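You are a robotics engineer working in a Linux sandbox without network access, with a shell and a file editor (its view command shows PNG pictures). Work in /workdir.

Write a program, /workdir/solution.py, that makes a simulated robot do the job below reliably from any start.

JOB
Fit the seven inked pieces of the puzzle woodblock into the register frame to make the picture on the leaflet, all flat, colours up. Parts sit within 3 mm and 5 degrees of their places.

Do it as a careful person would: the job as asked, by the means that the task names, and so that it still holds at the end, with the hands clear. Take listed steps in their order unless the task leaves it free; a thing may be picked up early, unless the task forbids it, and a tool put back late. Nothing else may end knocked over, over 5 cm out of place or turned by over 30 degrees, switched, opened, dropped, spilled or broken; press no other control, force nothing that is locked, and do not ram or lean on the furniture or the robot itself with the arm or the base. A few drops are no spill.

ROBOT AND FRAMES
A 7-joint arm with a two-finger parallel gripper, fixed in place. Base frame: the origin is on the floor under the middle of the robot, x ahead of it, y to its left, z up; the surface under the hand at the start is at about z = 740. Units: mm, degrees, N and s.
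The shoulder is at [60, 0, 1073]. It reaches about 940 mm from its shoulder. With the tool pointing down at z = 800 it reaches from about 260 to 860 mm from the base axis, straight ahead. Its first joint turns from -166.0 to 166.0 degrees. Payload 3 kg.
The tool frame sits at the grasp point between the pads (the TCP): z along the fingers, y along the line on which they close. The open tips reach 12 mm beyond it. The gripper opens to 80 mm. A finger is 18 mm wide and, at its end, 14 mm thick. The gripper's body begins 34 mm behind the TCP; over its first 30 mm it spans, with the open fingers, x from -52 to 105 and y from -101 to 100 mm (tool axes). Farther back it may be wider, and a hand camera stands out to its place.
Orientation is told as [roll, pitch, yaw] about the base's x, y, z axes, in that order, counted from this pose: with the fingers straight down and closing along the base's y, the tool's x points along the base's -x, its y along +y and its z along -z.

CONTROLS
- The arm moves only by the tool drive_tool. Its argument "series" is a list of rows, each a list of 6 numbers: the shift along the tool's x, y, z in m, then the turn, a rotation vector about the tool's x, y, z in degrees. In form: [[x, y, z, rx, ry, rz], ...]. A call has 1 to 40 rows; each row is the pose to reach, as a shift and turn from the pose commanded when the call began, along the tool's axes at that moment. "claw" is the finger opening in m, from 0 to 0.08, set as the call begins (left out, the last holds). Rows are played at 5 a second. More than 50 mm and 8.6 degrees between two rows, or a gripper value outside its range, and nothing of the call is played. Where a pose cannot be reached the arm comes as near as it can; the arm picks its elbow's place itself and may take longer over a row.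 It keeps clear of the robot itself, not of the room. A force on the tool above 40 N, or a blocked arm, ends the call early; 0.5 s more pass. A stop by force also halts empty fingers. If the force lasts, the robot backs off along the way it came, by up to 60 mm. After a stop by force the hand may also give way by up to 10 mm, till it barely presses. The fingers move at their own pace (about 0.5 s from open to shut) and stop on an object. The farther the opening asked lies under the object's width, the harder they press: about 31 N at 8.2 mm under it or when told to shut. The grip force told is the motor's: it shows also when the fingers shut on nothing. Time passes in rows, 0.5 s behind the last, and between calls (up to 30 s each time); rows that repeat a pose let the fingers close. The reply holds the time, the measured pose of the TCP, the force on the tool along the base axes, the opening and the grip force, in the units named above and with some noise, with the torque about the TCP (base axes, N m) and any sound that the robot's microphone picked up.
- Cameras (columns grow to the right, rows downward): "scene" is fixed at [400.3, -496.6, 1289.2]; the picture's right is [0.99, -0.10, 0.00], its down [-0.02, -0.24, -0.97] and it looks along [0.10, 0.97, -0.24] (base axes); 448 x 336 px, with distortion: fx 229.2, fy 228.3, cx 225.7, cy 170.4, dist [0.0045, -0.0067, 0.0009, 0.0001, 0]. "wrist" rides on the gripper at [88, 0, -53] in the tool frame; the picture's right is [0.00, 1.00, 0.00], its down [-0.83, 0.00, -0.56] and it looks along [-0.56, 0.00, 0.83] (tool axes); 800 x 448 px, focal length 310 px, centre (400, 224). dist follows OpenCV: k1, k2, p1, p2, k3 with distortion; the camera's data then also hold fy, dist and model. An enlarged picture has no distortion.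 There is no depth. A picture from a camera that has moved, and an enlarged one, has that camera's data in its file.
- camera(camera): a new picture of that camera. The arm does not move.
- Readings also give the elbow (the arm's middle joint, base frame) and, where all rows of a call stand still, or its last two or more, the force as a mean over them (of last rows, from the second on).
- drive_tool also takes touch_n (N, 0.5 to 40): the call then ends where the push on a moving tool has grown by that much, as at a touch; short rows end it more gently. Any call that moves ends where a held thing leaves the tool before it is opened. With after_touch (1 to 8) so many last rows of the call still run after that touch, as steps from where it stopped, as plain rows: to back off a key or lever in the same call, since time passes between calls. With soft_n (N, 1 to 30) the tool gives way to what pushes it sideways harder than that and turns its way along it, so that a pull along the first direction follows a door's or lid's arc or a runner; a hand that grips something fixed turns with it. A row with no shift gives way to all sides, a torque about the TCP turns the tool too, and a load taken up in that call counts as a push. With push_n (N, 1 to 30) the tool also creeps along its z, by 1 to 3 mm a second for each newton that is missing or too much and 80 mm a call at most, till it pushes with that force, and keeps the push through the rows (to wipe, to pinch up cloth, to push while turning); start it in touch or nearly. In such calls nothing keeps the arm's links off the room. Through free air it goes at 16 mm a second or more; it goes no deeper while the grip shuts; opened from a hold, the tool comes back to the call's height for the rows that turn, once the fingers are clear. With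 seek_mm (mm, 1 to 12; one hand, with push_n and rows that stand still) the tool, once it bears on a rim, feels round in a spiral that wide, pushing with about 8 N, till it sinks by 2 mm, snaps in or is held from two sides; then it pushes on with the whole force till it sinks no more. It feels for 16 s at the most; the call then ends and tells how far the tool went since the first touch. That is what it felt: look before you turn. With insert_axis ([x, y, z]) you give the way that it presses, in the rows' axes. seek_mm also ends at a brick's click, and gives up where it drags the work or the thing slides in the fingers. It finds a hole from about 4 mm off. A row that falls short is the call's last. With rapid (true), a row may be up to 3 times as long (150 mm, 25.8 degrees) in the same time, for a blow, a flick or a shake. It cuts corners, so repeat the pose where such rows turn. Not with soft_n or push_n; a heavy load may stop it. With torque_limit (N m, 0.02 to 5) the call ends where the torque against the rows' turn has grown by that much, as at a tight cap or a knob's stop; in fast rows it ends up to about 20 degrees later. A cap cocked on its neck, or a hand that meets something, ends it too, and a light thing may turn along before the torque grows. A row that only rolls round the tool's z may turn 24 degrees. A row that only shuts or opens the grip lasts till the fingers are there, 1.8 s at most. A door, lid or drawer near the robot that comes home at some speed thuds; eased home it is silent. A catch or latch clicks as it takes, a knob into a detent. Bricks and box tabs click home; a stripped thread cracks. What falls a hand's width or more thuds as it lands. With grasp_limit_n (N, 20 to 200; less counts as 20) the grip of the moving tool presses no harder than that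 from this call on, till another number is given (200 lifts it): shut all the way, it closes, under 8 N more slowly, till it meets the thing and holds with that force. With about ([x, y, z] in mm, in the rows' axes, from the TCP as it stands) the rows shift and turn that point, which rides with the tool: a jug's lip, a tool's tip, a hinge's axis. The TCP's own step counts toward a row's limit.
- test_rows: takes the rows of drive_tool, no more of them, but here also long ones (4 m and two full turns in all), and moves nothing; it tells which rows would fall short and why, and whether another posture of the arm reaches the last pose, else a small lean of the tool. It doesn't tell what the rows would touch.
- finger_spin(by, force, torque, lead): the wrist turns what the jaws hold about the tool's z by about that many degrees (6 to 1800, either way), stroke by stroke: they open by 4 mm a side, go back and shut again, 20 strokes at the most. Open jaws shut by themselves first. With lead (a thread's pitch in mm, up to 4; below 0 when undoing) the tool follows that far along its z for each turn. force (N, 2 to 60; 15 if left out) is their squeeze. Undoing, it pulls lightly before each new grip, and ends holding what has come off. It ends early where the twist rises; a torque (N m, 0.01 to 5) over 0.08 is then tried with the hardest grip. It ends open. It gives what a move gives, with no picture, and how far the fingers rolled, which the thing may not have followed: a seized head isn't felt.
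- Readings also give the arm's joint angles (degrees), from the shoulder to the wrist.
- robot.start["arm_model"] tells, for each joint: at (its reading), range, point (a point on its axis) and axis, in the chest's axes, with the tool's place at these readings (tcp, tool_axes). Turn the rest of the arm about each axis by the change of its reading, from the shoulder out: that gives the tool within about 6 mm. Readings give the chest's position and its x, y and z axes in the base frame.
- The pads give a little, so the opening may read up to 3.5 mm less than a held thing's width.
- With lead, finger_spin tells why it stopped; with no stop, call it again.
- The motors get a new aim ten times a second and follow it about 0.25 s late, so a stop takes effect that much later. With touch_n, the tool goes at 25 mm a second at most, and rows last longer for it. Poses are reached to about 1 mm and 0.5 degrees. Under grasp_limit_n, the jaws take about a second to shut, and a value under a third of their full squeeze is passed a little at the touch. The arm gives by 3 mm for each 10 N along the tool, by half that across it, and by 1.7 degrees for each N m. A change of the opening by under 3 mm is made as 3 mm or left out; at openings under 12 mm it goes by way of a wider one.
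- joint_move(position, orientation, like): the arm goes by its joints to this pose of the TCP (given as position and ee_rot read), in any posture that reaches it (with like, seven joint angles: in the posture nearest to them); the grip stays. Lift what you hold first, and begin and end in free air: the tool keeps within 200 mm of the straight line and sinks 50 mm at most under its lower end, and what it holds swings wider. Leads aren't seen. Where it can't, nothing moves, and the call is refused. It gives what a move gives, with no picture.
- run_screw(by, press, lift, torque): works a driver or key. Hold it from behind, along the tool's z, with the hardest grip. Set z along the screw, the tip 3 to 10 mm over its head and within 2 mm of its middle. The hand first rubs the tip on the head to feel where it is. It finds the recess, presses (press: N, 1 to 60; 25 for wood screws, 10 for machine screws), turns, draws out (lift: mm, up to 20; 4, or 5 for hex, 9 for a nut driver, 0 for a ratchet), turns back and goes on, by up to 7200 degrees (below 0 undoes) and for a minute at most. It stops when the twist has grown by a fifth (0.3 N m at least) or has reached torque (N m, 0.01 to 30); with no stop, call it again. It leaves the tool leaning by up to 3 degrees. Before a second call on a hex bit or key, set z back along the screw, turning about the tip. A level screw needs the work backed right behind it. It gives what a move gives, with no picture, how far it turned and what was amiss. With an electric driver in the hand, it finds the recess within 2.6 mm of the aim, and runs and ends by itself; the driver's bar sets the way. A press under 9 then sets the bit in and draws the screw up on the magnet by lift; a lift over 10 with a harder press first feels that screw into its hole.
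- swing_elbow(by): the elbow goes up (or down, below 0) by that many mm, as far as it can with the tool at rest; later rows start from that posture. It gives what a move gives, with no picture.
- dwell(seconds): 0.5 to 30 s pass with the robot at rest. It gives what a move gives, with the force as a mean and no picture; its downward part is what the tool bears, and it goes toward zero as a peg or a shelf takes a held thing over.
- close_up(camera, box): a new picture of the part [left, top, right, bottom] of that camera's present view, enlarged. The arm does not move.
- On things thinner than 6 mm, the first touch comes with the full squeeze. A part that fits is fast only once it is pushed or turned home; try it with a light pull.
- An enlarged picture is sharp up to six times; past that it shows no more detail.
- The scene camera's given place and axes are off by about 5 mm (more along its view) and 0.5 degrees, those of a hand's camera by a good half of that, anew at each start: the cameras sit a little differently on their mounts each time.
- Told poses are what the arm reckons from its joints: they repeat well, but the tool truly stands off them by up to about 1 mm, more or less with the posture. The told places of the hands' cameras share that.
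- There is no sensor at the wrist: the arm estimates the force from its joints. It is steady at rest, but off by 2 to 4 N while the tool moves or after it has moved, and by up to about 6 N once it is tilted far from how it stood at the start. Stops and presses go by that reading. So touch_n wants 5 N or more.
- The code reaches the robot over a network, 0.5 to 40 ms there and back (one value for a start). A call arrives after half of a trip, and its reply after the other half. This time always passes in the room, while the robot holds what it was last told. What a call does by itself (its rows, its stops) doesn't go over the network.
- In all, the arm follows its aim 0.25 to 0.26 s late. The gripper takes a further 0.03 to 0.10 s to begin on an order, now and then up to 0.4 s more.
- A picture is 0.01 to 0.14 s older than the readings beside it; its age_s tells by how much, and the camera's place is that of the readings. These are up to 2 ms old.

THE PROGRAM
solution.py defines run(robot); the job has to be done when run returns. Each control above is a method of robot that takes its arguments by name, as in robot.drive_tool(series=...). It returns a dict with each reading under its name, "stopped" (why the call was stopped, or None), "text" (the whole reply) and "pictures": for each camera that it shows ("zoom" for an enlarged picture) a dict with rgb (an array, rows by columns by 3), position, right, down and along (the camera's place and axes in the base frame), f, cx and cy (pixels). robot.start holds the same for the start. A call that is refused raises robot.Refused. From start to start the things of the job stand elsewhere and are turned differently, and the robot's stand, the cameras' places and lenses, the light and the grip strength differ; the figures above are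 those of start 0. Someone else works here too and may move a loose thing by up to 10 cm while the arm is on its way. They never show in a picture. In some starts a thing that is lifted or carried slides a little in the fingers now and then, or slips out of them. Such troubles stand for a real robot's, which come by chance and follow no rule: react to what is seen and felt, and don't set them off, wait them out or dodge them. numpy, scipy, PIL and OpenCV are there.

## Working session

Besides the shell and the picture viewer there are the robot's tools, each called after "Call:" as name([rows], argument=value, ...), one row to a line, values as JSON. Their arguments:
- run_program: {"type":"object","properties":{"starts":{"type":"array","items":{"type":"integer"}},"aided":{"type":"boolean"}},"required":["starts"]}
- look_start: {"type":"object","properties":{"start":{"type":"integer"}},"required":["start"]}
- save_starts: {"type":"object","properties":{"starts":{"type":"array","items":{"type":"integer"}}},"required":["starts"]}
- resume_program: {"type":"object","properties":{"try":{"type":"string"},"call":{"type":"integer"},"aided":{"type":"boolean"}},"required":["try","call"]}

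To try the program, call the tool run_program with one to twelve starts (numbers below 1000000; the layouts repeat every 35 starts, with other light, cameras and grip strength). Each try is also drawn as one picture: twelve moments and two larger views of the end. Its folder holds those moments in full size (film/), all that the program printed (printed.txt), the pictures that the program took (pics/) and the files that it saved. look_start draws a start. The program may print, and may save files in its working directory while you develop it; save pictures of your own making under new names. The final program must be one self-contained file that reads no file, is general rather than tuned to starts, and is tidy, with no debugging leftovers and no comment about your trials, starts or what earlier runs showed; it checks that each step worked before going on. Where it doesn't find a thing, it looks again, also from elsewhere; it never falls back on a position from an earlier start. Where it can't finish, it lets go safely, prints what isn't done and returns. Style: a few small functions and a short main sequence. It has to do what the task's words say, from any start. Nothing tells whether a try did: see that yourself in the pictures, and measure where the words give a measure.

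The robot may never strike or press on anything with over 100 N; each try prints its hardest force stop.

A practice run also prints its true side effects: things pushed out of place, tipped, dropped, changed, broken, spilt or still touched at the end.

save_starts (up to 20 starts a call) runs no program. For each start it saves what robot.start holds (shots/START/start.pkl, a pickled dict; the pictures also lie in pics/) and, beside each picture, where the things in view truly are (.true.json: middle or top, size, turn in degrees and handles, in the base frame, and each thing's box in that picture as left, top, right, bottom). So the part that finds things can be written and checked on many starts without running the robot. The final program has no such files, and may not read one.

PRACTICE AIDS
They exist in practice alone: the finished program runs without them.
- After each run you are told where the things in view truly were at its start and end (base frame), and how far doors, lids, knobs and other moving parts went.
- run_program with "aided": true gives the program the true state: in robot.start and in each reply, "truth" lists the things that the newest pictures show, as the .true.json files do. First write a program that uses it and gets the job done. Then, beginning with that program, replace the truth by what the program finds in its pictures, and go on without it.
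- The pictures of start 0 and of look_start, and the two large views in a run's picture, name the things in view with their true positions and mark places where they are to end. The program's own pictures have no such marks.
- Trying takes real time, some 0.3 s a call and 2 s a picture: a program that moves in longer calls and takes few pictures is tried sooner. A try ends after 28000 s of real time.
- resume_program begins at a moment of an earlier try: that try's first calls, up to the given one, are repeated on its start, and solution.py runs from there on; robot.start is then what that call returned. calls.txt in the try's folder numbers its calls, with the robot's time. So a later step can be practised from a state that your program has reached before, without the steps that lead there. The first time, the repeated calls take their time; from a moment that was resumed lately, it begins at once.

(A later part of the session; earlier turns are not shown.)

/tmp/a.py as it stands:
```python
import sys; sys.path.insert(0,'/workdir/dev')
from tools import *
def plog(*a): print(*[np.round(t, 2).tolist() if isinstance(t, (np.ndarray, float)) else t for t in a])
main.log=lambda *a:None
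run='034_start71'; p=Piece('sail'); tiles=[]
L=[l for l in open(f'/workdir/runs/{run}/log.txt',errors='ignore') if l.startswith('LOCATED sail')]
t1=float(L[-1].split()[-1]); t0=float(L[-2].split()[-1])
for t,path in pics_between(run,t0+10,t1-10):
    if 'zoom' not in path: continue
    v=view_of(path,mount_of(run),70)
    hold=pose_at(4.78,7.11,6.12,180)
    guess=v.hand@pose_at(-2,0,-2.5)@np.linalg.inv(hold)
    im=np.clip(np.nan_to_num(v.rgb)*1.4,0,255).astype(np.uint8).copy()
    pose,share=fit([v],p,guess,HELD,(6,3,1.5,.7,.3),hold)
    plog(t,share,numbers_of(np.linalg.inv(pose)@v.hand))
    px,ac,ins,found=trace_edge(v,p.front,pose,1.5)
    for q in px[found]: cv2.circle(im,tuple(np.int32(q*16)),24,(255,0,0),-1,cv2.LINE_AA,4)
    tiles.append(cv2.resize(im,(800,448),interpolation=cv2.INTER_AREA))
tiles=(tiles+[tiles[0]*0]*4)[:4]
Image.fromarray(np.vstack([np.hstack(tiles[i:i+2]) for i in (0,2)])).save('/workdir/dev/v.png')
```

```bash
cd /workdir && ls && ls dev && cat dev/mk.sh dev/ev.sh dev/brief.sh && wc -l main.py solution.py
```

```text
dev
main.py
pics
runs
shots
solution.py
start0
assem.pkl
assem.py
ba2.py
ba3.py
ba4.py
ba_frame.py
base.py
body.py
brief.sh
c67.py
case67
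cover.py
ed.py
edges.py
ev.sh
exp_drop.py
exp_flip.py
exp_nudge.py
exp_release.py
exp_rows.py
exp_scale.py
exp_unwind.py
far.py
grips.py
he25.pkl
m0.png
m1.png
m2.png
main_v17.py
main_v19.py
main_v20.py
main_v23.py
main_v24.py
main_v27.py
main_v28b.py
main_v33.py
main_v35_with_logs.py
meas_frame.py
mk.sh
mont.py
mosaic.py
outl.pkl
outl.py
ov.py
poly.pkl
polyfit.py
reach.py
rec.py
rescale.py
show.sh
stats.py
survey_prog.py
t1.py
t2.py
t3.py
t4.py
t5.py
test_survey.py
tex.py
tools.py
trace.py
v.png
v2.png
#!/bin/sh
# builds solution.py from main.py, with optional add-ons appended (trace first), e.g. mk.sh trace exp_drop
cd /workdir
cp main.py solution.py
for a in "$@"; do cat dev/$a.py >> solution.py; done
#!/bin/sh
# events of all runs with this number
for d in /workdir/runs/$1_start*; do echo "== $(basename $d) pushes $(grep -ac '^  push ' $d/log.txt) $(grep -a 'END sun' $d/log.txt | cut -d, -f4)"
grep -a "fetch\|LOST\|NOT ARR\|no way\|unsettled\|moved?\|False\|press\|topple\|rake\|SETB\|slid [1-9]" $d/log.txt | sed 's/stopped in row/row/g; s/; the commanded pose.*//; s/the force on the tool changed by as much as was asked/TOUCH/g; s/chest axes.*//; s/the held thing left the tool/SLIP/; s/NOT ARRIVED/NA/' | cut -c1-${2:-130}; done
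#!/bin/sh
/workdir/dev/show.sh $1 ${2:-140} | grep -av "   test\|^calibrate\|^frame\|^letter\|^leaflet\|  hold\|  pushed\|^END\|  pocket$" | sed 's/\(take [a-z]* [A-Za-z]* [0-9.]* [0-9.]*\).*/\1/; s/\([0-9][0-9]\)\.[0-9]/\1/g'
  1501 main.py
  1537 solution.py
  3038 total
```

```bash
cd /workdir && sed -n 1,420p main.py
```

```text
"""Fit the seven pieces of the puzzle woodblock into the register frame.

Lengths are in mm and angles in degrees. A pose is a 4 x 4 matrix in the base frame.
The frame's axes: x to the picture's right, y away from the FOOT rail, origin on the rails' top.
A piece's axes are parallel to these when it is in its place; its origin is amid its inked face.
The hand's axes: origin at the TCP, z up the fingers, y along their closing line, camera at -x.
An aim is a pose of the hand as [x, y, z, yaw, pitch, roll].
"""
from contextlib import suppress
from itertools import chain, islice, product

import cv2
import numpy as np
from scipy.ndimage import gaussian_filter
from scipy.optimize import least_squares
from scipy.spatial.transform import Rotation

TABLE, FLOOR, RAIL = 740.0, 749.0, 761.0
THICK = 23.1
LYING, SEATED = TABLE + THICK, FLOOR + THICK     # height of the inked face
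TIP = 12.0                                       # fingertips below the TCP
SHOULDER = np.array([60.0, 0.0, 1073.0])
HAND_TO_TOOL = np.diag([-1.0, 1.0, -1.0])
CAMERA = np.array([[0, 0.826, 0.563, -88], [1, 0, 0, 0], [0, 0.563, -0.826, 53], [0, 0, 0, 1]])

HAND_CORNERS = np.array([(x, side * y, z) for side in (-1, 1) for x, y, z in (
    (25, 101, 34), (-25, 101, 34), (32, 101, 100), (-32, 101, 100), (52, 45, 34), (-105, 40, 34),
    (-115, 40, 80), (10, 55, -12), (-10, 55, -12))])
HAND_BOTTOM = np.array([(x, y, z) for half_y, xs in ((100, (-25, 25)), (45, (-105, 52)))
                        for x in xs for y in np.linspace(-half_y, half_y, 9) for z in (34, 64)])
FINGERTIPS = np.array([(x, y, -TIP) for x in (-9, 9) for y in (-50, 50)])

POCKET, RAILS, PLATE = (83, 61), (104, 82.3), (124, 87.5)    # half sizes
LEAFLET = np.array([(-210, 0), (210, 0), (210, 193), (-210, 193)])     # the footprint of its stand
TICKS = np.array([(-83, -73), (83, -73), (83, 73), (-83, 73)])

# Colours are Lab, in a picture scaled so that the table is mid grey.
GREY, WOOD, BARE, PAPER = (53, 0, 0), (54, 11, 25), (62, 5, 23), (76, 2, 2)

# In the order of the leaflet's steps: the ink; how far the fingertips go below the inked face;
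# grips as x, y, closing direction, width; the outline in the frame.
PUZZLE = {
    "hull": (
        (39, 36, 20), 8, "-27.2,-23,90,23.3 -14.7,-23,90,23.3 -40.1,-23,90,23.3",
        "-61.9,-12.6 -57.5,-24.9 -49.9,-34.5 -4.4,-34.7 3.6,-23.7 7.8,-12.9 6.7,-11.3 -60.9,-11.3"),
    "sea": (
        (31, 15, -35), 8, "34.5,-43.6,90,34.1 7.8,-41,90,39.3 -15.5,-48,90,25.3",
        "-82.6,-59.4 -81.5,-60.6 81.5,-60.6 82.6,-59.4 82.6,-26.2 76,-23.9 69.2,-21.8 62,-21.3 55.4,-22.7 "
        "41.9,-26.9 34.4,-27.6 27.6,-26.1 14.3,-21.9 5.9,-21.3 4,-24.7 -3.9,-35.4 -50.3,-35.3 -59.4,-24.1 "
        "-69.3,-27.1 -75.6,-27.6 -82.6,-26.6"),
    "headland": (
        (40, -18, 13), 5, "42,-11.6,96,28.8 70.4,-9.1,114,36.8",
        "7.2,-20.4 14.3,-20.9 27.9,-25.3 34.6,-26.7 41.7,-26.1 55.3,-21.8 61.9,-20.4 69.4,-20.9 81.3,-24.6 "
        "82.6,-23.6 82.6,15.3 81.2,16.4 64.7,7.4 54.8,4.1 36.3,2.2 28.2,0.6 19,-3.7 9.4,-11.2 6.4,-19.1"),
    "sail": (
        (78, 1, 8), 5, "-19,25,90,71.2 -28.8,-2.4,8,52.2",
        "-53.3,-10.5 -2.7,-10.6 -1.6,-9.3 -11.2,59.8 -12.2,60.6 -19.9,60.6 -32.7,43.9 -39.4,33.8 -44.2,24.8 "
        "-48,15.8 -50.9,6.7 -54.3,-9.2"),
    "sky": (
        (57, 29, 3), 8, "43.1,49.5,90,22.4 4.9,25,90,71.2 61.6,34.2,90,52.8",
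        "-0.7,-9.8 0.4,-10.6 8.9,-10.6 18.2,-3.2 28.7,1.8 28.8,3.3 25.6,6.6 22.8,12.4 21.7,19.2 22.7,25.6 "
        "25.8,31.7 30.5,36.4 36.6,39.4 43.1,40.4 49.6,39.4 55.4,36.5 60.3,31.8 63.4,25.7 64.4,19.2 "
        "63.5,12.8 61.9,9.1 63.5,7.8 82.6,18.3 82.6,59.6 81.6,60.6 -9.4,60.6 -10.4,59.4"),
    "sun": (
        (65, 1, 55), 4, "42.8,21.5,97,35.8 43,19.1,9,40.7 43,19.1,-27,40.7 43,19.1,45,40.7",
        "26.6,6.7 31.4,2.2 36.9,3.2 46.2,3.9 55.1,5.1 59.5,6.6 62.7,12.8 63.6,18.8 62.7,25.1 59.5,31.3 "
        "54.9,35.8 49.2,38.6 43.3,39.6 36.9,38.6 31.2,35.7 26.3,30.9 23.6,25.2 22.5,18.7 23.5,12.9"),
    "cloud": (
        (38, 22, -25), 6, "-61.8,45.3,-30,49.9 -67.6,-1,0,29.9",
        "-82.6,-25.1 -76.3,-26.5 -69.4,-26.1 -60.2,-23.3 -59.5,-22 -63.4,-10.5 -55.4,-10.3 -51.6,7.2 "
        "-48.6,16.4 -45.1,24.7 -38.8,36.4 -22.3,59.4 -23.2,60.6 -81.4,60.6 -82.6,59.1"),
}

LEANS = (0, 15, -15, 25, -25, 35, -35, 42, -42, 46, 50)    # below 0 the camera's side is the lower one
BACK = np.array([[-1, 0, 0, 0], [0, 1, 0, 0], [0, 0, -1, -THICK], [0, 0, 0, 1]])   # a piece's bare face

# How far a fit may stray: x, y, z, yaw, pitch, roll.
LEVEL = np.array([20, 20, 0.3, 20, 0.1, 0.1])
HELD = np.array([10, 2, 5, 8, 10, 0.2])
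SET = np.array([1.5, 1.5, 0.2, 1.5, 0.1, 0.1])
FREE = np.array([20, 20, 20, 20, 20, 20])


class Trouble(Exception):
    """The job can't go on."""


# ---------------------------------------------------------------- geometry

def first_item(items):
    return items[0]


def pose_at(x=0.0, y=0.0, z=0.0, yaw=0.0, pitch=0.0, roll=0.0):
    pose = np.eye(4)
    pose[:3, :3] = Rotation.from_euler("ZYX", [yaw, pitch, roll], degrees=True).as_matrix()
    pose[:3, 3] = x, y, z
    return pose


def numbers_of(pose):
    return np.r_[pose[:3, 3], Rotation.from_matrix(pose[:3, :3]).as_euler("ZYX", degrees=True)]


def apply(pose, points):
    """Points of two or three coordinates, carried by a pose."""
    points = np.asarray(points, float)
    return points @ pose[:3, :points.shape[-1]].T + pose[:3, 3]


def wrap(angle):
    return (angle + 180) % 360 - 180


def bearing(point):
    return np.degrees(np.arctan2(point[1] - SHOULDER[1], point[0] - SHOULDER[0]))


def heading(angle):
    return np.array([np.cos(np.radians(angle)), np.sin(np.radians(angle))])


def aim_of(pose):
    """The aim for a pose of the hand, its yaw counted within the wrist's travel."""
    aim = numbers_of(pose)
    middle = bearing(aim) + 45
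    aim[3] = middle + wrap(aim[3] - middle)
    return aim


def raised(aim, by):
    return aim + [0, 0, by, 0, 0, 0]


def arc(start, end):
    """Aims from one to another, on a curve round the robot."""
    count = 2 + int(abs(bearing(end) - bearing(start)) / 25)
    aims = np.linspace(start, end, count)
    polar = [(np.linalg.norm(aim[:2] - SHOULDER[:2]), bearing(aim)) for aim in (start, end)]
    aims[:, :2] = [SHOULDER[:2] + radius * heading(angle) for radius, angle in np.linspace(*polar, count)]
    return aims


def tilt(pose):
    return np.degrees(np.arccos(min(pose[2, 2], 1.0)))


def righted(pose):
    """A pose turned by the least angle that makes its xy plane level or upright."""
    yaw, lean, spin = Rotation.from_matrix(pose[:3, :3] @ pose_at(roll=1e-3)[:3, :3]).as_euler("ZXZ", degrees=True)
    return pose_at(*pose[:3, 3], yaw, roll=90 * round(lean / 90)) @ pose_at(yaw=spin)


def rectangle(half_x, half_y):
    return np.array([(-1, -1), (1, -1), (1, 1), (-1, 1)]) * [half_x, half_y]


def grid(centre, half, cell):
    steps = np.arange(-round(half / cell), round(half / cell) + 1) * cell
    return np.stack(np.meshgrid(steps + centre[0], steps + centre[1]), -1).astype(float)


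def along_edges(polygon, spacing):
    """Points round an anticlockwise polygon, and the outward normals there."""
    points, normals = [], []
    for start, edge in zip(polygon, np.roll(polygon, -1, 0) - polygon):
        length = np.linalg.norm(edge)
        count = int(np.ceil(length / spacing))
        points += [start + edge * (i + 0.5) / count for i in range(count)]
        normals += [edge[::-1] * [1, -1] / length] * count
    return np.array(points), np.array(normals)


def distance(points, polygon):
    """How far points lie outside a polygon, seen from above; negative inside."""
    polygon = polygon[:, :2]
    edges = np.roll(polygon, -1, 0) - polygon
    offsets = points[..., None, :2] - polygon
    share = np.clip((offsets * edges).sum(-1) / (edges ** 2).sum(-1), 0, 1)
    nearest = np.linalg.norm(offsets - share[..., None] * edges, axis=-1).min(-1)
    level = (offsets[..., 1] < 0) != (offsets[..., 1] < edges[:, 1])
    left = (edges[:, 0] * offsets[..., 1] - edges[:, 1] * offsets[..., 0]) * edges[:, 1] > 0
    return np.where((level & left).sum(-1) % 2, -nearest, nearest)


def hull(points):
    return cv2.convexHull(np.float32(points[:, :2]))[:, 0].astype(float)


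def finger_points(opening, heights=(-TIP,)):
    """Points round both fingers, in the hand's axes."""
    ring = along_edges(rectangle(9, 7.5), 4)[0]
    return np.array([(x, side * (opening / 2 + 7.5 + y), z) for side in (-1, 1) for x, y in ring for z in heights])


SHUT_FINGERS = finger_points(0, range(-12, 30, 6))


class Face:
    """A face of a piece: its colour, its outline about its middle, and its pose in the piece's axes."""

    def __init__(self, colour, outline, offset):
        self.colour, self.outline, self.offset = colour, outline, offset
        inner = grid((0, 0), 90, 2).reshape(-1, 2)
        self.inner = inner[distance(inner, outline) < -3]
        self.edge, self.normals = along_edges(outline, 1.0)
        self.nearest = np.linalg.norm(self.edge[:, None] - self.inner, axis=-1).argsort(1)


class Piece:
    """The shape of a piece about its own middle, and where it was last seen."""

    def __init__(self, name):
        self.name = name
        ink, self.bite, grips, outline = PUZZLE[name]
        outline, self.grips = (np.array([item.split(",") for item in text.split()], float)
                               for text in (outline, grips))
        inner = grid((0, 0), 85, 2).reshape(-1, 2)
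        self.home = inner[distance(inner, outline) < 0].mean(0)
        self.outline = outline - self.home
        self.grips[:, :2] -= self.home
        self.front = Face(ink, self.outline, np.eye(4))
        self.back = Face(BARE, self.outline[::-1] * [-1, 1], BACK)
        self.edge = self.front.edge
        self.corners = np.array([(x, y, z) for x, y in self.outline for z in (0, -THICK)])
        self.sides = np.array([(x, y, z) for x, y in self.edge[::2] for z in np.linspace(0, -THICK, 4)])
        self.skin = self.sample_skin()
        self.pose = None
        self.seen = False
        self.failed_holds = []
        self.setbacks = 0
        self.pushed = False
        self.raked_from = []

    def sample_skin(self):
        """Points spread evenly over the whole piece in random order, each with its normal."""
        inner = grid((0, 0), 90, 1).reshape(-1, 2)
        faces = [[(x, y, z), (0, 0, up)] for x, y in inner[distance(inner, self.outline) < 0]
                 for z, up in ((0, 1), (-THICK, -1))]
        sides = [[(*point, -depth), (*normal, 0)] for point, normal in zip(self.edge, self.front.normals)
                 for depth in np.arange(0.5, THICK)]
        return np.random.default_rng(0).permutation(faces + sides)

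    def failures(self, hold):
        return sum(weight for failed, weight in self.failed_holds if np.allclose(failed, hold, atol=0.1))

    def rim(self):
        return apply(self.pose, self.outline)

    def top(self):
        return apply(self.pose, self.corners)[:, 2].max()

    def footprint(self):
        return self.rim() if abs(self.pose[2, 2]) > 0.995 else hull(apply(self.pose, self.corners))

    def lowest(self, pose):
        return apply(pose, self.corners)[:, 2].min()

    def sights(self, views, pose):
        """Which face shows in which picture, as (view, face)."""
        return [(view, face) for view in views for face in (self.front, self.back) if view.faces(pose @ face.offset)]

    def grounded(self, pose):
        """The pose with its middle over the origin and its lowest corner on the table."""
        return pose_at(*-apply(pose, (0, 0, -THICK / 2))[:2], TABLE - self.lowest(pose)) @ pose

    def pinches(self, first):
        """Every fair way to take the piece across its outline, as cost, x, y, closing direction, width.

        The piece must be about as wide amid the pads as at their ends, or it would be squeezed out.
        """
        found = [(10, *grip) for grip in self.grips]
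        for direction in first + np.arange(0, 180, 10):
            along, across = self.edge @ heading(direction), self.edge @ heading(direction + 90)
            for middle in np.linspace(across.min() + 5, across.max() - 5, int(np.ptp(across) / 5)):
                wide, narrow = (along[abs(across - middle) < half] for half in (10, 2))
                slant = np.ptp(wide) - np.ptp(narrow)
                if np.ptp(wide) < 72 and slant < 4.3:
                    x, y, _ = apply(pose_at(yaw=direction), ((wide.max() + wide.min()) / 2, middle))
                    found.append((abs(middle) / 2 + 5 * slant ** 2, x, y, direction, np.ptp(wide)))
        return found

    def fits_in_hand(self, hold, width):
        """Whether the pads get at the piece, while the open fingers and the palm are clear of it."""
        x, y, z = apply(np.linalg.inv(hold), self.sides).T
        at_pads = (abs(x) < 9) & (z > 3 - TIP)
        at_fingers = (abs(x) < 11) & (z > -TIP - 1) & (abs(abs(y) - opening_for(width) / 2 - 8) < 10)
        return z.max() < 30 and not at_fingers.any() and at_pads.any() and np.ptp(y[at_pads]) > width - 5

    def holds(self, pose, slope=0.25, roll=0, back=0):
        """Holds of the piece at a pose, as (cost, hold, width); the surest first.

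        slope limits that of the closing line; roll sets the hand askew to the piece's sides; back draws it back.
        """
        up = pose[2, :3]
        depth = -2 if up[2] > -0.5 else 2 - THICK
        level = np.degrees(np.arctan2(up[0], -up[1])) if abs(up[2]) < 0.99 else 0
        grips = [(cost, pose_at(x, y, depth, direction + flip), width)
                 for cost, x, y, direction, width in self.pinches(level) for flip in (-90, 90)]
        top = (self.outline @ up[:2]).max()
        for under, aside, side in product((9, 2), (0, 19, -19), (-90, 90)):
            x, y = up[:2] * (top - under) + aside * heading(level)
            grips.append((20 - under + abs(aside), pose_at(x, y, -THICK / 2, roll=side), THICK))
        ways = [(cost + abs(lean) / 2 + 200 * (up @ grip[:3, 1]) ** 2, lean, grip, width)
                for lean, (cost, grip, width) in product(LEANS, grips) if abs(up @ grip[:3, 1]) < slope]
        offset = pose_at(z=-7, roll=roll) @ pose_at(z=7 + back)
        for cost, lean, grip, width in sorted(ways, key=first_item):
            x, _, z = up @ grip[:3, :3]
            hold = grip @ pose_at(pitch=np.degrees(np.arctan2(x, z)) + lean) @ offset
            if self.fits_in_hand(hold, width):
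                yield cost, hold, width

    def stands(self, pose):
        """Whether the piece stays up on the side that is lowest at a pose."""
        level = np.cross(pose[2, :3], (0, 0, 1))[:2]
        heights = self.edge @ pose[2, :2]
        base = self.edge[heights < heights.min() + 1.5] @ level
        return base.min() < -9 and base.max() > 9

    def turns(self, pose):
        """Ways to give the piece a quarter turn toward ink up, as (hold, width, pose to let go at); best first.

        If it stands so that there is none, and a push didn't lay it down, they bring it onto another side.
        """
        direct, sideways, holds = [], [], self.holds(pose) if pose[2, 2] < 0.3 else ()
        for (cost, hold, width), angle in product(holds, (90, -90, 75, -75, 60, -60)):
            after = self.grounded(pose @ hold @ pose_at(pitch=angle) @ np.linalg.inv(hold))
            if after[2, 2] > 0.8 or pose[2, 2] < -0.3 and abs(after[2, 2]) < 0.3 and self.stands(after):
                found = direct
            elif self.pushed and abs(angle) == 90 and abs(after[2, 2]) < 0.3 and after[2, 3] < TABLE + 50:
                found = sideways
            else:
                continue
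            drop = max(sunk(after @ hold), 0)
            if tilt(after @ hold) < 53 and drop < 10 and sunk(pose @ hold) < 0.5:
                cost = cost / 8 + drop + (after[2, 3] - TABLE) / 10 + (90 - abs(angle)) / 3
                found.append((cost, hold, width, pose_at(z=drop) @ after))
        return [turn[1:] for turn in sorted(direct or sideways, key=first_item)]


def sunk(hand):
    """By how much a hand is too near the table, with its body or its fingertips."""
    body, fingers = (apply(hand, points)[:, 2].min() for points in (HAND_BOTTOM, FINGERTIPS))
    return TABLE + max(6.5 - body, 1.5 - fingers)


def opening_for(width):
    return min(width + 10, 80)


# ---------------------------------------------------------------- seeing

class View:
    """A picture of the wrist camera, with what the fingers hide blanked out."""

    def __init__(self, picture, hand, opening, mount):
        self.told = np.eye(4)
        self.told[:3] = np.column_stack([picture[k] for k in ("right", "down", "along", "position")])
        self.told[:3, :3] = Rotation.from_matrix(self.told[:3, :3]).as_matrix()
        self.eye = self.told[:3, 3]
        self.focal = picture["f"]
        self.centre = np.array([picture["cx"], picture["cy"]]) - 0.5
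        self.mount = mount
        self.hand = hand
        self.rgb = np.array(picture["rgb"], np.float32)
        for side in (-1, 1):
            for sections in (((-13, 10, 16), (9, 11, 19)), ((9, 11, 19), (36, 13, 30))):
                self.hide(apply(hand, [(x, side * (opening / 2 + y), z) for z, half, thick in sections
                                       for x in (-half, half) for y in (-0.5, thick)]))

    def project(self, points):
        seen = apply(np.linalg.inv(self.told @ self.mount), points)
        return self.centre + self.focal * seen[..., :2] / np.maximum(seen[..., 2:], 1)

    def faces(self, pose):
        """Whether the xy plane of a pose is turned well toward the camera."""
        line = self.eye - pose[:3, 3]
        return line @ pose[:3, 2] > 0.3 * np.linalg.norm(line)

    def hide(self, corners):
        outline = np.int32(np.round(hull(self.project(corners))))
        self.rgb[cv2.fillConvexPoly(np.zeros(self.rgb.shape[:2], np.uint8), outline, 1) > 0] = np.nan

    def on_table(self, points):
        """The spots of the table that points are in front of."""
        rays = points - self.eye
        return self.eye[:2] + rays[..., :2] * (TABLE - self.eye[2]) / rays[..., 2:]

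    def colours(self, pose, cells):
        """The colours of a grid of points in the xy plane of a pose."""
        return sample(self.rgb, self.project(apply(pose, cells)))

    def mottled(self, cells):
        """Which spots of the table show a pattern, as the pieces' sawn sides do; straight edges don't count."""
        brightness = np.log(np.nan_to_num(self.rgb).sum(-1) + 60)
        down, right = (gaussian_filter(brightness, 0.9, order) for order in ((1, 0), (0, 1)))
        xx, yy, xy = (gaussian_filter(slopes, 2) for slopes in (right ** 2, down ** 2, right * down))
        pattern = xx + yy - 1.1 * np.hypot(xx - yy, 2 * xy)
        return sample(pattern, self.project(apply(pose_at(z=TABLE), cells))) > 4 * np.median(pattern[pattern > 0])


def sample(picture, pixels):
    pixels = np.clip(pixels, -9, 9999).astype(np.float32)
    return cv2.remap(picture, pixels, None, cv2.INTER_LINEAR, borderValue=(np.nan,) * 3)


def top_views(views, cells, height):
    """The pictures laid out on a level plane, in Lab with the table as mid grey."""
    layers = []
    for view in views:
        rgb = view.colours(pose_at(z=height), cells)
        greys = rgb[np.ptp(rgb, axis=-1) < 0.27 * rgb.max(-1)]
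        rgb *= 0.5 / np.percentile(greys, 45, axis=0) if len(greys) > 200 else np.nan
        lab = cv2.cvtColor(np.clip(np.nan_to_num(rgb), 0, 1), cv2.COLOR_RGB2Lab)
        layers.append(np.where(np.isnan(rgb), np.nan, lab))
    return np.array(layers)


def likeness(layers, colour):
    """From 0 to 1, how much each cell has this colour in the pictures that show it."""
```

```bash
cd /workdir && sed -n 420,960p main.py
```

```text
    """From 0 to 1, how much each cell has this colour in the pictures that show it."""
    hue_span = 7 + 0.25 * np.hypot(*colour[1:])
    alike = 1 / (1 + (((layers - colour) / [15, hue_span, hue_span]) ** 2).sum(-1) ** 2)
    return np.nansum(alike, 0) / np.maximum(np.isfinite(alike).sum(0), 1)


def match(scores, cells, inside, around, yaws):
    """Where and at what yaw the scores are highest in one polygon against its surroundings.

    around is the margin that counts as surroundings, or a polygon. Gives contrast, x, y, yaw.
    """
    cell = cells[0, 1, 0] - cells[0, 0, 0]
    patch = grid((0, 0), np.linalg.norm(inside, axis=1).max() + 16, cell)
    depth = -distance(patch, inside)
    within = np.clip(0.5 + depth / cell, 0, 1)
    ring = (1 - within) * (depth > -around if np.isscalar(around) else distance(patch, around) < 0)
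    kernel = (within / within.sum() - ring / ring.sum()).astype(np.float32)
    found = []
    for yaw in yaws:
        turn = cv2.getRotationMatrix2D((len(patch) // 2,) * 2, -float(yaw), 1)
        contrast = cv2.filter2D(scores.astype(np.float32), -1, cv2.warpAffine(kernel, turn, kernel.shape),
                                borderType=cv2.BORDER_CONSTANT)
        best = np.unravel_index(contrast.argmax(), contrast.shape)
        found.append((contrast[best], *cells[best], yaw))
    return max(found)


def trace_edge(view, face, pose, reach):
    """Look across a face's expected edge for the end of its colour.

    Gives the pixels where it ends, the directions looked in, and which points were in sight and found.
    """
    pixels = view.project(apply(pose, face.edge))
    tangents = view.project(apply(pose, face.edge + face.normals[:, ::-1] * [-1, 1])) - pixels
    scale = np.linalg.norm(tangents, axis=1)
    across = tangents[:, ::-1] * [-1, 1] / scale[:, None]
    count = int(2 * reach * np.median(scale)) + 6
    steps = np.arange(-count, count + 1) / 2
    lines = sample(view.rgb, pixels[:, None] + across[:, None] * steps[:, None])
    inks = view.colours(pose, face.inner[None])[0][face.nearest[:, :int(20 + 25 * reach)]]
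    in_sight = np.isfinite(lines[:, count - 6:count + 7]).all((1, 2)) & np.isfinite(inks).any((1, 2))
    change = np.zeros_like(lines)
    change[in_sight] = lines[in_sight] - np.nanmedian(inks[in_sight], 1, keepdims=True)
    unlike = np.linalg.norm(change - 0.5 * change.mean(-1, keepdims=True), axis=-1)
    beyond = np.fmin.accumulate(unlike[:, ::-1], 1)[:, ::-1]
    contrast = np.nan_to_num((beyond[:, 6:] - unlike[:, :-6]) / (beyond[:, 6:] + unlike[:, :-6] + 25))
    rough = steps[contrast.argmax(1) + 3]
    middles = (steps[1:] + steps[:-1]) / 2
    for _ in range(2):
        rise = np.fmax(np.diff(unlike), 1e-3) ** 2 * (abs(middles - rough[:, None]) < 2)
        rough = (rise * middles).sum(1) / rise.sum(1)
    return pixels + across * rough[:, None], across, in_sight, in_sight & (contrast.max(1) > 0.2)


def fit(views, piece, guess, slack, reaches=(5, 2, 0.7, 0.3), axes=None):
    """The pose near a guess at which a piece's outline lies on the edge of its colour, and the share that does.

    slack tells how far the piece may stray along and about the base's axes, or axes given in its own.
    """
    def moved(shift):
        return guess @ axes @ pose_at(*shift) @ np.linalg.inv(axes)

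    def misses(shift):
        pose = moved(shift)
        expected = np.array([view.project(apply(pose @ face.offset, face.edge)) for view, face in sights])
        return (((expected - pixels) * across).sum(-1) / noise)[found]

    def costs(shift):
        miss = misses(shift)
        return np.r_[np.sign(miss) * np.sqrt(np.log1p(miss ** 2) * 40 / len(miss)), shift / slack]

    sights = piece.sights(views, guess)
    if not sights:
        return guess, 0.0
    if axes is None:
        axes = np.linalg.inv(guess) @ pose_at(*guess[:3, 3])
    shift = np.zeros(6)
    per_mm = np.array([[view.focal / np.linalg.norm(guess[:3, 3] - view.eye)] for view, _ in sights])
    for reach in reaches:
        traces = [trace_edge(view, face, moved(shift) @ face.offset, reach) for view, face in sights]
        pixels, across, in_sight, found = map(np.array, zip(*traces))
        if found.mean() < 0.2:
            return guess, 0.0
        noise = np.maximum(0.4, per_mm * max(0.1, reach / 4))
        shift = least_squares(costs, shift, max_nfev=25).x
    share = (abs(misses(shift)) < np.maximum(2.5, 0.6 * per_mm / noise * found)[found]).sum() / in_sight.sum()
    return moved(shift), share


def fit_resting(views, piece, guess):
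    """Like fit, for a piece at rest: squarely on the table or on the pocket's floor, if it may be."""
    pose, share = fit(views, piece, guess, FREE)
    square = righted(pose)
    lift = min(TABLE - piece.lowest(square), FLOOR - piece.lowest(square), key=abs)
    doubt = 4 if len(views) == 1 else 2
    if share > 0.5 and tilt(np.linalg.inv(square) @ pose) < doubt and abs(lift) < doubt:
        resting = fit(views, piece, pose_at(z=lift) @ square, LEVEL, (2, 0.7, 0.3))
        if resting[1] > share - 0.2:
            return resting
    return pose, share


def search(views, face, cells, height):
    """Rough poses of a piece whose face lies level somewhere on a grid: the likeliest, if any."""
    scores = likeness(top_views(views, cells, height), face.colour)
    contrast, x, y, yaw = match(scores, cells, face.outline, 7, range(0, 360, 6))
    return [pose_at(x, y, height, yaw) @ face.offset] if contrast > 0.25 else []


def evidence(view, piece, cells, bare, smooth):
    """From -1 to 1, how much each cell of a picture speaks for a piece's sides, its inked face and its back.

    Hues are compared, which shade doesn't change. The masks tell where no wood belongs, and where smooth wood.
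    """
    layer = top_views([view], cells, TABLE)[0]
    colours = np.array([piece.front.colour, BARE, GREY, *(ink for ink, *_ in PUZZLE.values())])
    seen, known = (lab[..., 1:] / (lab[..., :1] + 16) for lab in (layer, colours))
    kinds = np.linalg.norm(seen[..., None, :] - known, axis=-1).argmin(-1)
    ink, wood = kinds == 0, kinds == 1
    marks = np.full(layer.shape, -1.0)
    marks[ink] = -0.5, 1, -0.5
    marks[wood] = 0.2, -0.2, 0.2
    marks[wood & smooth] = -0.5, -0.5, 0.3
    marks[wood & smooth & view.mottled(cells)] = 1, -0.2, 0.3
    marks[wood & bare] = 1, -0.2, 1
    return gaussian_filter(marks * np.isfinite(layer), (0.8, 0.8, 0))


def search_body(views, layers, piece, cells):
    """The pose, any way up, at which a piece best agrees with the evidence of several pictures, and how well."""
    def scores(turns, places, count):
        points, normals = np.einsum("nij,pkj->knpi", turns.as_matrix(), piece.skin[:count])
        parts, total, area = np.int8(piece.skin[:count, 1, 2]), 0, 0
        points = points + places[:, None]
        for view, layer in zip(views, layers):
            rays = points - view.eye
            weights = np.maximum(-(rays * normals).sum(-1), 0) / np.linalg.norm(rays, axis=-1) ** 3
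            index = np.clip(np.round((view.on_table(points) - cells[0, 0]) / cell).astype(int), 0, len(cells) - 1)
            total += (weights * layer[index[..., 1], index[..., 0], parts]).sum(1)
            area += weights.sum(1)
        return total - 0.3 * area, total / area

    def ground(turns):
        return TABLE - (turns.as_matrix()[:, 2] @ piece.corners.T).min(1)

    random = np.random.default_rng(0)
    cell = cells[0, 1, 0] - cells[0, 0, 0]
    votes = gaussian_filter(np.maximum(np.max(layers, -1) - 0.3, 0).mean(0) ** 2, 8 / cell).ravel() ** 2 + 1e-9
    turns = Rotation.from_euler("ZXZ", random.uniform(0, 1, (6000, 3)) * [360, 180, 360], degrees=True)
    places = np.c_[random.choice(cells.reshape(-1, 2), 6000, p=votes / votes.sum()), ground(turns)]
    turns = Rotation.concatenate([turns, Rotation.from_matrix(piece.pose[:3, :3])])
    places = np.vstack([places, piece.pose[:3, 3]])
    marks = scores(turns, places, 150)[0]
    for spread in np.geomspace(10, 0.3, 36):
        kept = np.argsort(-marks)[:int(3 + spread ** 2)].repeat(10)
        steps = random.normal(0, spread, (len(kept), 6)) * (np.arange(len(kept)) % 10 > 0)[:, None]
        turns = Rotation.from_rotvec(1.2 * steps[:, 3:], degrees=True) * turns[kept]
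        places = places[kept] + steps[:, :3] / 2
        places[:, 2] = np.clip(places[:, 2], ground(turns), ground(turns) + 35)
        marks, shares = scores(turns, places, int(100 + 700 / spread))
        marks[marks < marks.reshape(-1, 10).max(1).repeat(10)] = -np.inf
    best = marks.argmax()
    return pose_at(*places[best], *turns[best].as_euler("ZYX", degrees=True)), shares[best]


def find_ticks(view, frame, reach):
    """The register ticks on the rails, as (number, pixel) for each that shows."""
    cell, ticks = 0.15, []
    patch = grid((0, 0), 9, cell)[:, 47:-47]
    line = np.exp(-(patch[..., 0] / 0.35) ** 2) * np.clip((7.3 - abs(patch[..., 1])) / 0.6, 0, 1)
    for number, tick in enumerate(TICKS):
        cells = grid(tick, 9 + reach, cell)
        red = view.colours(frame, cells)[..., 0]
        if np.isnan(red).mean() > 0.5:
            continue
        red = np.nan_to_num(red, nan=np.nanmedian(red))
        darkness = cv2.morphologyEx(red, cv2.MORPH_BLACKHAT, np.ones((1, 15)))
        scores = cv2.matchTemplate(darkness, line.astype(np.float32), cv2.TM_CCOEFF_NORMED)
        row, column = np.unravel_index(scores.argmax(), scores.shape)
        if scores.max() > 0.65:
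            middle = cells[row + line.shape[0] // 2, column + line.shape[1] // 2]
            ticks.append((number, view.project(apply(frame, middle))))
    return ticks


def calibrate(sightings, frame):
    """The frame's pose and the camera's error on its mount, from (view, ticks) pairs."""
    def costs(unknown):
        misses = []
        for view, ticks in sightings:
            view.mount = pose_at(*unknown[4:])
            per_mm = view.focal / np.linalg.norm(frame[:3, 3] - view.eye)
            misses += [(view.project(apply(frame @ pose_at(*unknown[:4]), TICKS[number])) - pixel) / per_mm
                       for number, pixel in ticks]
        return np.r_[np.ravel(misses) / 0.2, unknown / [20, 20, 0.4, 10, 3, 3, 3, 0.3, 0.3, 0.3]]

    result = least_squares(costs, np.zeros(10), loss="soft_l1", f_scale=2)
    return frame @ pose_at(*result.x[:4]), pose_at(*result.x[4:])


def lettering(view, frame):
    """How much dark print there is where the word FOOT belongs."""
    red = view.colours(frame, grid((0, -73.5), 20, 0.4)[33:-33])[..., 0]
    return np.mean(red < 0.65 * np.nanmedian(red))


def find_leaflet(views, frame):
    """The pose of the leaflet's lower front edge, its y axis pointing behind it, or None."""
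    cells = grid((0, 260), 380, 2.5)
    layers = top_views(views, apply(frame, cells)[..., :2], TABLE + 2)
    scores = (likeness(layers, PAPER) - likeness(layers, GREY)) * (cells[..., 1] > PLATE[1])
    contrast, x, y, yaw = match(scores, cells, rectangle(210, 5) + [0, 5], rectangle(224, 11) - [0, 1],
                                np.arange(-45, 45, 1.5))
    return frame @ pose_at(x, y, TABLE - frame[2, 3], yaw) if contrast > 0.45 else None


# ---------------------------------------------------------------- moving

def wrist_of(aim):
    """Where the arm's last two links meet."""
    up = pose_at(*aim)[:3, 2]
    outward = np.r_[heading(bearing(aim[:3] + 207 * up)), 0]
    outward -= up * (outward @ up)
    return aim[:3] + 207 * up - 88 * outward / np.linalg.norm(outward)


def span(aim):
    return np.linalg.norm(wrist_of(aim) - SHOULDER)


def twist(aim):
    """How far the last joint is off the middle of its travel; a lean to the side turns it too."""
    turn = aim[3] - bearing(aim)
    return turn - 45 - 60 * np.sin(np.radians(turn)) * np.sin(np.radians(aim[4]))


def in_reach(aim, nearest=190):
    """Whether the arm gets there; its last few mm are kept for a hand that has to lean as well."""
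    return nearest < span(aim) < 706 + max(np.hypot(*aim[4:]), 8) / 4 and abs(twist(aim)) < 165


def clearance(aim, leaflet, load=()):
    """The room between the leaflet's stand and the hand, its load and the forearm."""
    hand, wrist = pose_at(*aim), wrist_of(aim)
    length = np.linalg.norm(wrist - SHOULDER)
    line = (wrist - SHOULDER) / length
    up = np.array([0, 0, 1]) - line * line[2]
    along = (327 ** 2 - 393 ** 2 + length ** 2) / (2 * length)
    elbow = SHOULDER + line * along + up / np.linalg.norm(up) * np.sqrt(max(327 ** 2 - along ** 2, 0))
    corners = apply(hand, [*HAND_CORNERS, *load])
    links = np.vstack([apply(hand, [(0, 0, 140), (0, 0, 207)]), np.linspace(wrist, elbow, 9)])
    x, y, z = apply(np.linalg.inv(leaflet), np.vstack([corners, links])).T
    room = np.max([abs(x) - 210, 0.45 * z - 0.89 * y, y - 193, z - 265], 0)
    return min(room[:len(corners)].min(), room[len(corners):].min() - 65)


class Arm:
    """Moves the hand to aims and takes pictures with the wrist camera."""

    def __init__(self, robot):
        self.robot = robot
        self.reply = robot.start
        self.aim = aim_of(self.pose())
        self.mount = np.eye(4)

    def pose(self):
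        return pose_at(*self.reply["position"], *self.reply["ee_rot"][::-1])

    def error(self):
        """How far the hand stands off its aim."""
        error = numbers_of(self.pose()) - self.aim
        return np.r_[error[:3], wrap(error[3:])]

    def rows(self, aims):
        origin = np.linalg.inv(pose_at(*self.aim))
        return [(np.r_[HAND_TO_TOOL @ step[:3, 3] / 1000,
                       HAND_TO_TOOL @ Rotation.from_matrix(step[:3, :3]).as_rotvec(degrees=True)]).tolist()
                for step in (origin @ pose_at(*aim) for aim in aims)]

    def can_pass(self, *goals):
        """Whether the joints can take the hand through some goals."""
        aims = [aim for a, b in zip((self.aim, *goals), goals) for aim in np.linspace(a, b, 1 + 40 // len(goals))[1:]]
        try:
            return "would fall short" not in self.robot.test_rows(series=self.rows(aims))
        except self.robot.Refused:
            return False

    def play(self, aims, **options):
        """Run one row for each aim; False if the arm was stopped or fell short."""
        self.reply = self.robot.drive_tool(series=self.rows(aims), **options)
        self.aim = np.array(aims[-1], float)
        error = self.error()
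        arrived = not self.reply["stopped"] and abs(error[:3]).max() < 6 and abs(error[3:]).max() < 3
        if not arrived or abs(error[:3]).max() > 1.8:
            self.aim = aim_of(self.pose())
        return arrived

    def move(self, *goals, step=40.0, **options):
        """Go straight from goal to goal, by so many mm a row; False if that didn't work."""
        aims = [self.aim]
        for goal in goals:
            way = goal - aims[-1]
            count = max(np.linalg.norm(way[:3]) / step, abs(way[3:]).sum() / 8)
            aims += list(np.linspace(aims[-1], goal, int(count) + 2)[1:])
        aims = aims[1:] + aims[-1:]
        return all(self.play(aims[i:i + 40], **options) for i in range(0, len(aims), 40))

    def raise_elbow(self):
        """Bring the elbow back over the hand if it has wandered to a side."""
        if abs((self.reply["elbow"] - SHOULDER)[:2] @ heading(bearing(self.aim) + 90)) > 70:
            with suppress(self.robot.Refused):
                self.reply = self.robot.swing_elbow(by=400)

    def unwind(self):
        """If the joints have wound themselves up, go high over the table and take up the usual posture."""
        joints = self.reply["joint angles"]
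        if abs(joints[2]) < 50 and abs(joints[4]) < 90:
            return
        goal = station(bearing(self.aim))
        self.move(np.r_[self.aim[:2], goal[2], self.aim[3:]], step=20)
        with suppress(self.robot.Refused):
            self.reply = self.robot.joint_move(position=goal[:3].tolist(), orientation=goal[:2:-1].tolist(),
                                               like=[float(goal[3]), 0, 0, 110, 0, 70, 0])
        self.aim = aim_of(self.pose())

    def settle(self, goal, within):
        """Get as near to a goal as asked; a dying wobble frees the joints from their friction."""
        wobble = np.array([1.5, 1.5, 1.0, 1.0, 0.6, 0.6])
        if not self.move(goal, step=5, touch_n=10):
            return False
        for attempt in range(12):
            error = self.error()
            if np.hypot(*error[:2]) + 0.6 * abs(error[3:]).max() < within * (1 + attempt / 8) and abs(error[2]) < 0.6:
                return True
            self.aim += 0.6 * error
            self.play([goal + wobble * size for size in (1, -0.8, 0.6, -0.45, 0.3, -0.2, 0.1, 0, 0)])
        return abs(self.error()).max() < 2.5

    def grip(self, opening):
        self.play([self.aim], claw=float(np.clip(opening, 0, 80)) / 1000)
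        return self.reply["grip_width"]

    def look(self, points=None):
        """A picture; with points, enlarged to the part that shows them."""
        if points is None:
            picture = self.robot.camera(camera="wrist")["pictures"]["wrist"]
        else:
            seen = apply(np.linalg.inv(self.pose() @ CAMERA @ self.mount), points)
            pixels = np.clip((400, 224) + 310.5 * seen[:, :2] / np.maximum(seen[:, 2:], 1), 0, (800, 448))
            half = np.array([25, 14]) * np.clip(np.ceil(max((np.ptp(pixels, axis=0) + 36) / (50, 28))), 3, 16)
            middle = np.clip(np.round((pixels.min(0) + pixels.max(0)) / 2), half, (800, 448) - half)
            box = np.r_[middle - half, middle + half].astype(int).tolist()
            picture = self.robot.close_up(camera="wrist", box=box)["pictures"]["zoom"]
        return View(picture, self.pose(), self.reply["grip_width"], self.mount)


def station(angle, radius=430, height=1130):
    """An aim high over everything, looking out along a bearing."""
    return np.array([*SHOULDER[:2] + radius * heading(angle), height, angle, 8, 0])


def aim_looking_at(point, yaw, above):
    """The upright aim that has a point in the middle of the picture, from so far above it."""
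    back = (above + 53) * 0.682 - 88
    return aim_of(pose_at(*point[:2] - back * heading(yaw), point[2] + above, yaw))


# ---------------------------------------------------------------- planning

class Scene:
    """What is known of the table, and where there is room on it."""

    def __init__(self):
        self.pieces = [Piece(name) for name in PUZZLE]
        self.frame = self.leaflet = self.area = None

    def others(self, piece):
        return [other for other in self.pieces if other is not piece and other.pose is not None]

    def skyline(self, but=None):
        """The height of the highest piece."""
        return max([SEATED] + [other.top() for other in self.others(but)])

    def place_of(self, piece, x=0.0, y=0.0, up=0.0):
        return self.frame @ pose_at(piece.home[0] + x, piece.home[1] + y, SEATED - RAIL + up)

    def offset(self, piece):
        return numbers_of(np.linalg.inv(self.place_of(piece)) @ piece.pose)

    def stray(self, piece):
        """How far a piece is off its place, at its worst corner and seen from above."""
        return np.linalg.norm((piece.rim() - apply(self.place_of(piece), piece.outline))[:, :2], axis=1).max()

    def on_frame(self, piece):
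        return piece.pose is not None and distance(piece.pose[:3, 3], apply(self.frame, rectangle(*RAILS))) < 0

    def in_pocket(self, piece):
        """Whether a piece is ink up and near its place, if perhaps not all the way down."""
        near = self.on_frame(piece) and self.stray(piece) < 25
        return near and piece.pose[2, 2] > 0.8 and piece.pose[2, 3] < SEATED + 12

    def flat(self, piece):
        return piece.seen and self.in_pocket(piece) and abs(piece.rim()[:, 2] - SEATED).max() < 1.5

    def placed(self, piece):
        """Whether a piece is near enough to its place for the work to go on."""
        return self.flat(piece) and self.stray(piece) < 3.5

    def seated(self, piece):
        """Whether a piece is well within the job's tolerance."""
        return self.flat(piece) and np.hypot(*self.offset(piece)[:2]) < 2.5 and abs(self.offset(piece)[3]) < 3.8

    def gap(self, piece, points, height):
        """How near points come to the other pieces, and to the parts of the frame above a height."""
        gaps = [distance(points, other.footprint()).min(-1) for other in self.others(piece) if other.top() > height - 1]
        local = apply(np.linalg.inv(self.frame), points)
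        if height < RAIL + 1:
            outer = rectangle(*RAILS if height > FLOOR - 3 else PLATE)
            gaps.append(np.maximum(distance(local, outer), -distance(local, rectangle(*POCKET))).min(-1))
        return np.min([np.full(points.shape[:-2], 99.0), *gaps], 0)

    def is_free(self, piece, points, room):
        """Whether points lie over the part of the table that the job takes up, with room round them."""
        return (distance(points, self.area).max() < 25 and self.gap(piece, points, TABLE) > room
                and distance(apply(np.linalg.inv(self.frame), points), rectangle(*PLATE)).min() > room
                and distance(apply(np.linalg.inv(self.leaflet), points), LEAFLET).min() > room + 5)

    def safe(self, aim):
        return in_reach(aim) and clearance(aim, self.leaflet) > 10 and wrist_of(aim)[2] > TABLE + 90

    def has_room(self, piece, hand, opening):
        """Whether the hand has room at a pose, with its fingers round a piece."""
        if sunk(hand) > 0.5 or not self.safe(aim_of(hand)):
            return False
        for part, margin in ((finger_points(opening, (-TIP, 3, 18)), 2.5), (HAND_BOTTOM, 8)):
            points = apply(hand, part)
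            low = points[points[:, 2] < self.skyline(but=piece) + margin]
            if len(low) and self.gap(piece, low, low[:, 2].min() - margin + 2.5) <= margin:
                return False
        return True

    def can_take(self, piece, pose, hold, width):
        """Whether the hand can come in to a hold on a piece at a pose."""
        return all(self.has_room(piece, pose @ hold @ pose_at(z=back), opening_for(width)) for back in (0, 18))

    def at_ease(self, piece, pose, hold, width):
        """Whether a hold on a piece at a pose leaves the arm room and travel to turn it."""
        aim = aim_of(pose @ hold)
        return 315 < span(aim) < 670 and abs(twist(aim)) < 140 and self.can_take(piece, pose, hold, width)

    def can_slide(self, piece, spot):
        """Whether a piece has a straight and free way over the table to a pose."""
        if not np.allclose(piece.pose[:3, :3], spot[:3, :3], atol=0.02) or abs(piece.pose[2, 3] - spot[2, 3]) > 1.5:
            return False
        edge, shift = apply(piece.pose, piece.edge[::3]), spot[:3, 3] - piece.pose[:3, 3]
        path = edge + np.linspace(0, 1, 2 + int(np.linalg.norm(shift) / 6))[:, None, None] * shift
        return self.gap(piece, path, TABLE).min() > min(self.gap(piece, edge, TABLE) - 0.7, 6)


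class Planner(Scene):
    """Chooses routes, holds and pushes; nothing moves here."""

    def route(self, start, goal, load, over):
        """Aims that take the hand and its load to a goal, over a height and round the leaflet, or None."""
        lowest = min(apply(pose_at(0, 0, 0, *aim[3:]), [(0, 0, -30), *HAND_BOTTOM, *load])[:, 2].min()
                     for aim in np.linspace(start, goal, 12))
        margin = min(8, clearance(start, self.leaflet, load) - 1)
        for up, back, inward in product((5, 60, 130, 200, 300), (0, 40, 80, 130), (0, 60, 140)):
            above = [raised(aim, max(over - lowest + up - aim[2], 0)) for aim in (start, goal)]
            aside = [aim - np.r_[back * self.leaflet[:2, 1] + inward * heading(bearing(aim)) * (span(aim) > 600),
                                 0, 0, 0, 0] for aim in above]
            way = [above[0], *arc(*aside), above[1], goal]
            steps = [aim for a, b in zip(way, way[1:]) for aim in np.linspace(a, b, 16)]
            if (back == 0 or all(map(in_reach, aside))) and all(
                    span(aim) < max(708, span(start), span(goal)) + 1 and clearance(aim, self.leaflet, load) > margin
                    for aim in steps):
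                return way
        return None

    def grip_options(self, piece, pose):
        """The ways to take a piece at a pose and set it in its place, as (hold, width); the best first."""
        options, grips = [], piece.grips if pose[2, 2] > 0.8 else ()
        for (rank, (x, y, direction, width)), flip in product(enumerate(grips), (-90, 90)):
            hold = pose_at(x, y, TIP - piece.bite, direction + flip)
            take, give = aim_of(pose @ hold), aim_of(self.place_of(piece) @ hold)
            if self.safe(give) and self.can_take(piece, pose, hold, width):
                strain = sum(max(abs(twist(aim)) - 135, 0) / 12 for aim in (take, give))
                options.append((2 * rank + strain + 10 * piece.failures(hold), hold, width))
        return [option[1:] for option in sorted(options, key=first_item)]

    def best_shift(self, piece, within, wanted, height):
        """The least shift off its place that gives a piece the wanted room at a height, and the room it has."""
        best = np.zeros(2)
        for half, cell in ((within, within / 6), (within / 6, 0.1)):
            shifts = grid(best, half, cell).reshape(-1, 2)
            gaps = self.gap(piece, apply(self.place_of(piece), piece.edge[::2] + shifts[:, None]), height)
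            index = np.argmax(np.minimum(gaps, wanted) - 0.1 * np.linalg.norm(shifts, axis=1))
            best = shifts[index]
        return best, gaps[index]

    def drop_height(self, piece, hold, width):
        """How far over the pocket's floor a piece is when the fingers are just clear of all else."""
        fingers = apply(self.place_of(piece) @ hold, np.vstack([finger_points(width), finger_points(width + 7)]))
        under = SEATED if self.gap(piece, fingers, SEATED - 3) < 1 else RAIL
        return max(under + 0.6 - fingers[:, 2].min(), 0.0)

    def free_spots(self, piece, resting, room):
        """Poses on free parts of the table for a piece that rests in a given way, the nearest first."""
        here, angles = apply(piece.pose, (0, 0, -THICK / 2))[:2], sorted(range(-160, 181, 20), key=abs)
        for length, angle in [(0, 0), *product((40, 65, 95, 130, 170, 220, 270, 330), angles)]:
            middle = here + length * heading(bearing(here) + 180 + angle)
            for yaw in (0, 45, -45, 90, -90) if 330 < np.linalg.norm(middle - SHOULDER[:2]) < 760 else ():
                spot = pose_at(*middle, yaw=yaw) @ resting
                if self.is_free(piece, apply(spot, piece.sides[::3]), room):
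                    yield spot

    def turn_plans(self, piece, resting):
        """Quarter turns toward ink up that have a free spot to end at, as (hold, width, spot)."""
        turns = ((hold, width, after) for hold, width, after in piece.turns(resting) if piece.failures(hold) < 1
                 and (abs(after[2, 2]) > 0.8 or piece.turns(piece.grounded(righted(after)))))
        for hold, width, after in islice(turns, 8):
            spots = chain(self.free_spots(piece, after, 45), self.free_spots(piece, after, 15))
            for spot in islice((spot for spot in spots if self.at_ease(piece, spot, hold, width)), 4):
                yield hold, width, spot

    def topple_plan(self, piece, pose):
        """Where the open hand starts and ends a rising push of one pad that lays a piece on its back, or None."""
        points, away = apply(pose, piece.sides), -pose[:3, 2] * [1, 1, 0]
        if abs(pose[2, 2]) > 0.3 or not self.is_free(piece, points + away * (points[:, 2:] - TABLE), 8):
            return None
        height = points[abs((points - pose[:3, 3]) @ np.cross(away, (0, 0, 1))) < 7, 2].max() - 7 - TABLE
        for yaw in np.degrees(np.arctan2(away[1], away[0])) + np.array([-90, 90]):
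            start, end = (pose_at(*(pose[:3, 3] + away * by)[:2], TABLE + up + TIP, yaw)
                          for by, up in ((35, height), (72, np.hypot(height, THICK) + 4)))
            if self.has_room(piece, start, 80) and self.has_room(piece, end, 80):
                return aim_of(start), aim_of(end)
        return None

    def fetch_plans(self, piece, resting, turns):
        """Holds, leaning if need be, and spots where the next step is possible, as (hold, width, spot)."""
        def helps(spot):
```

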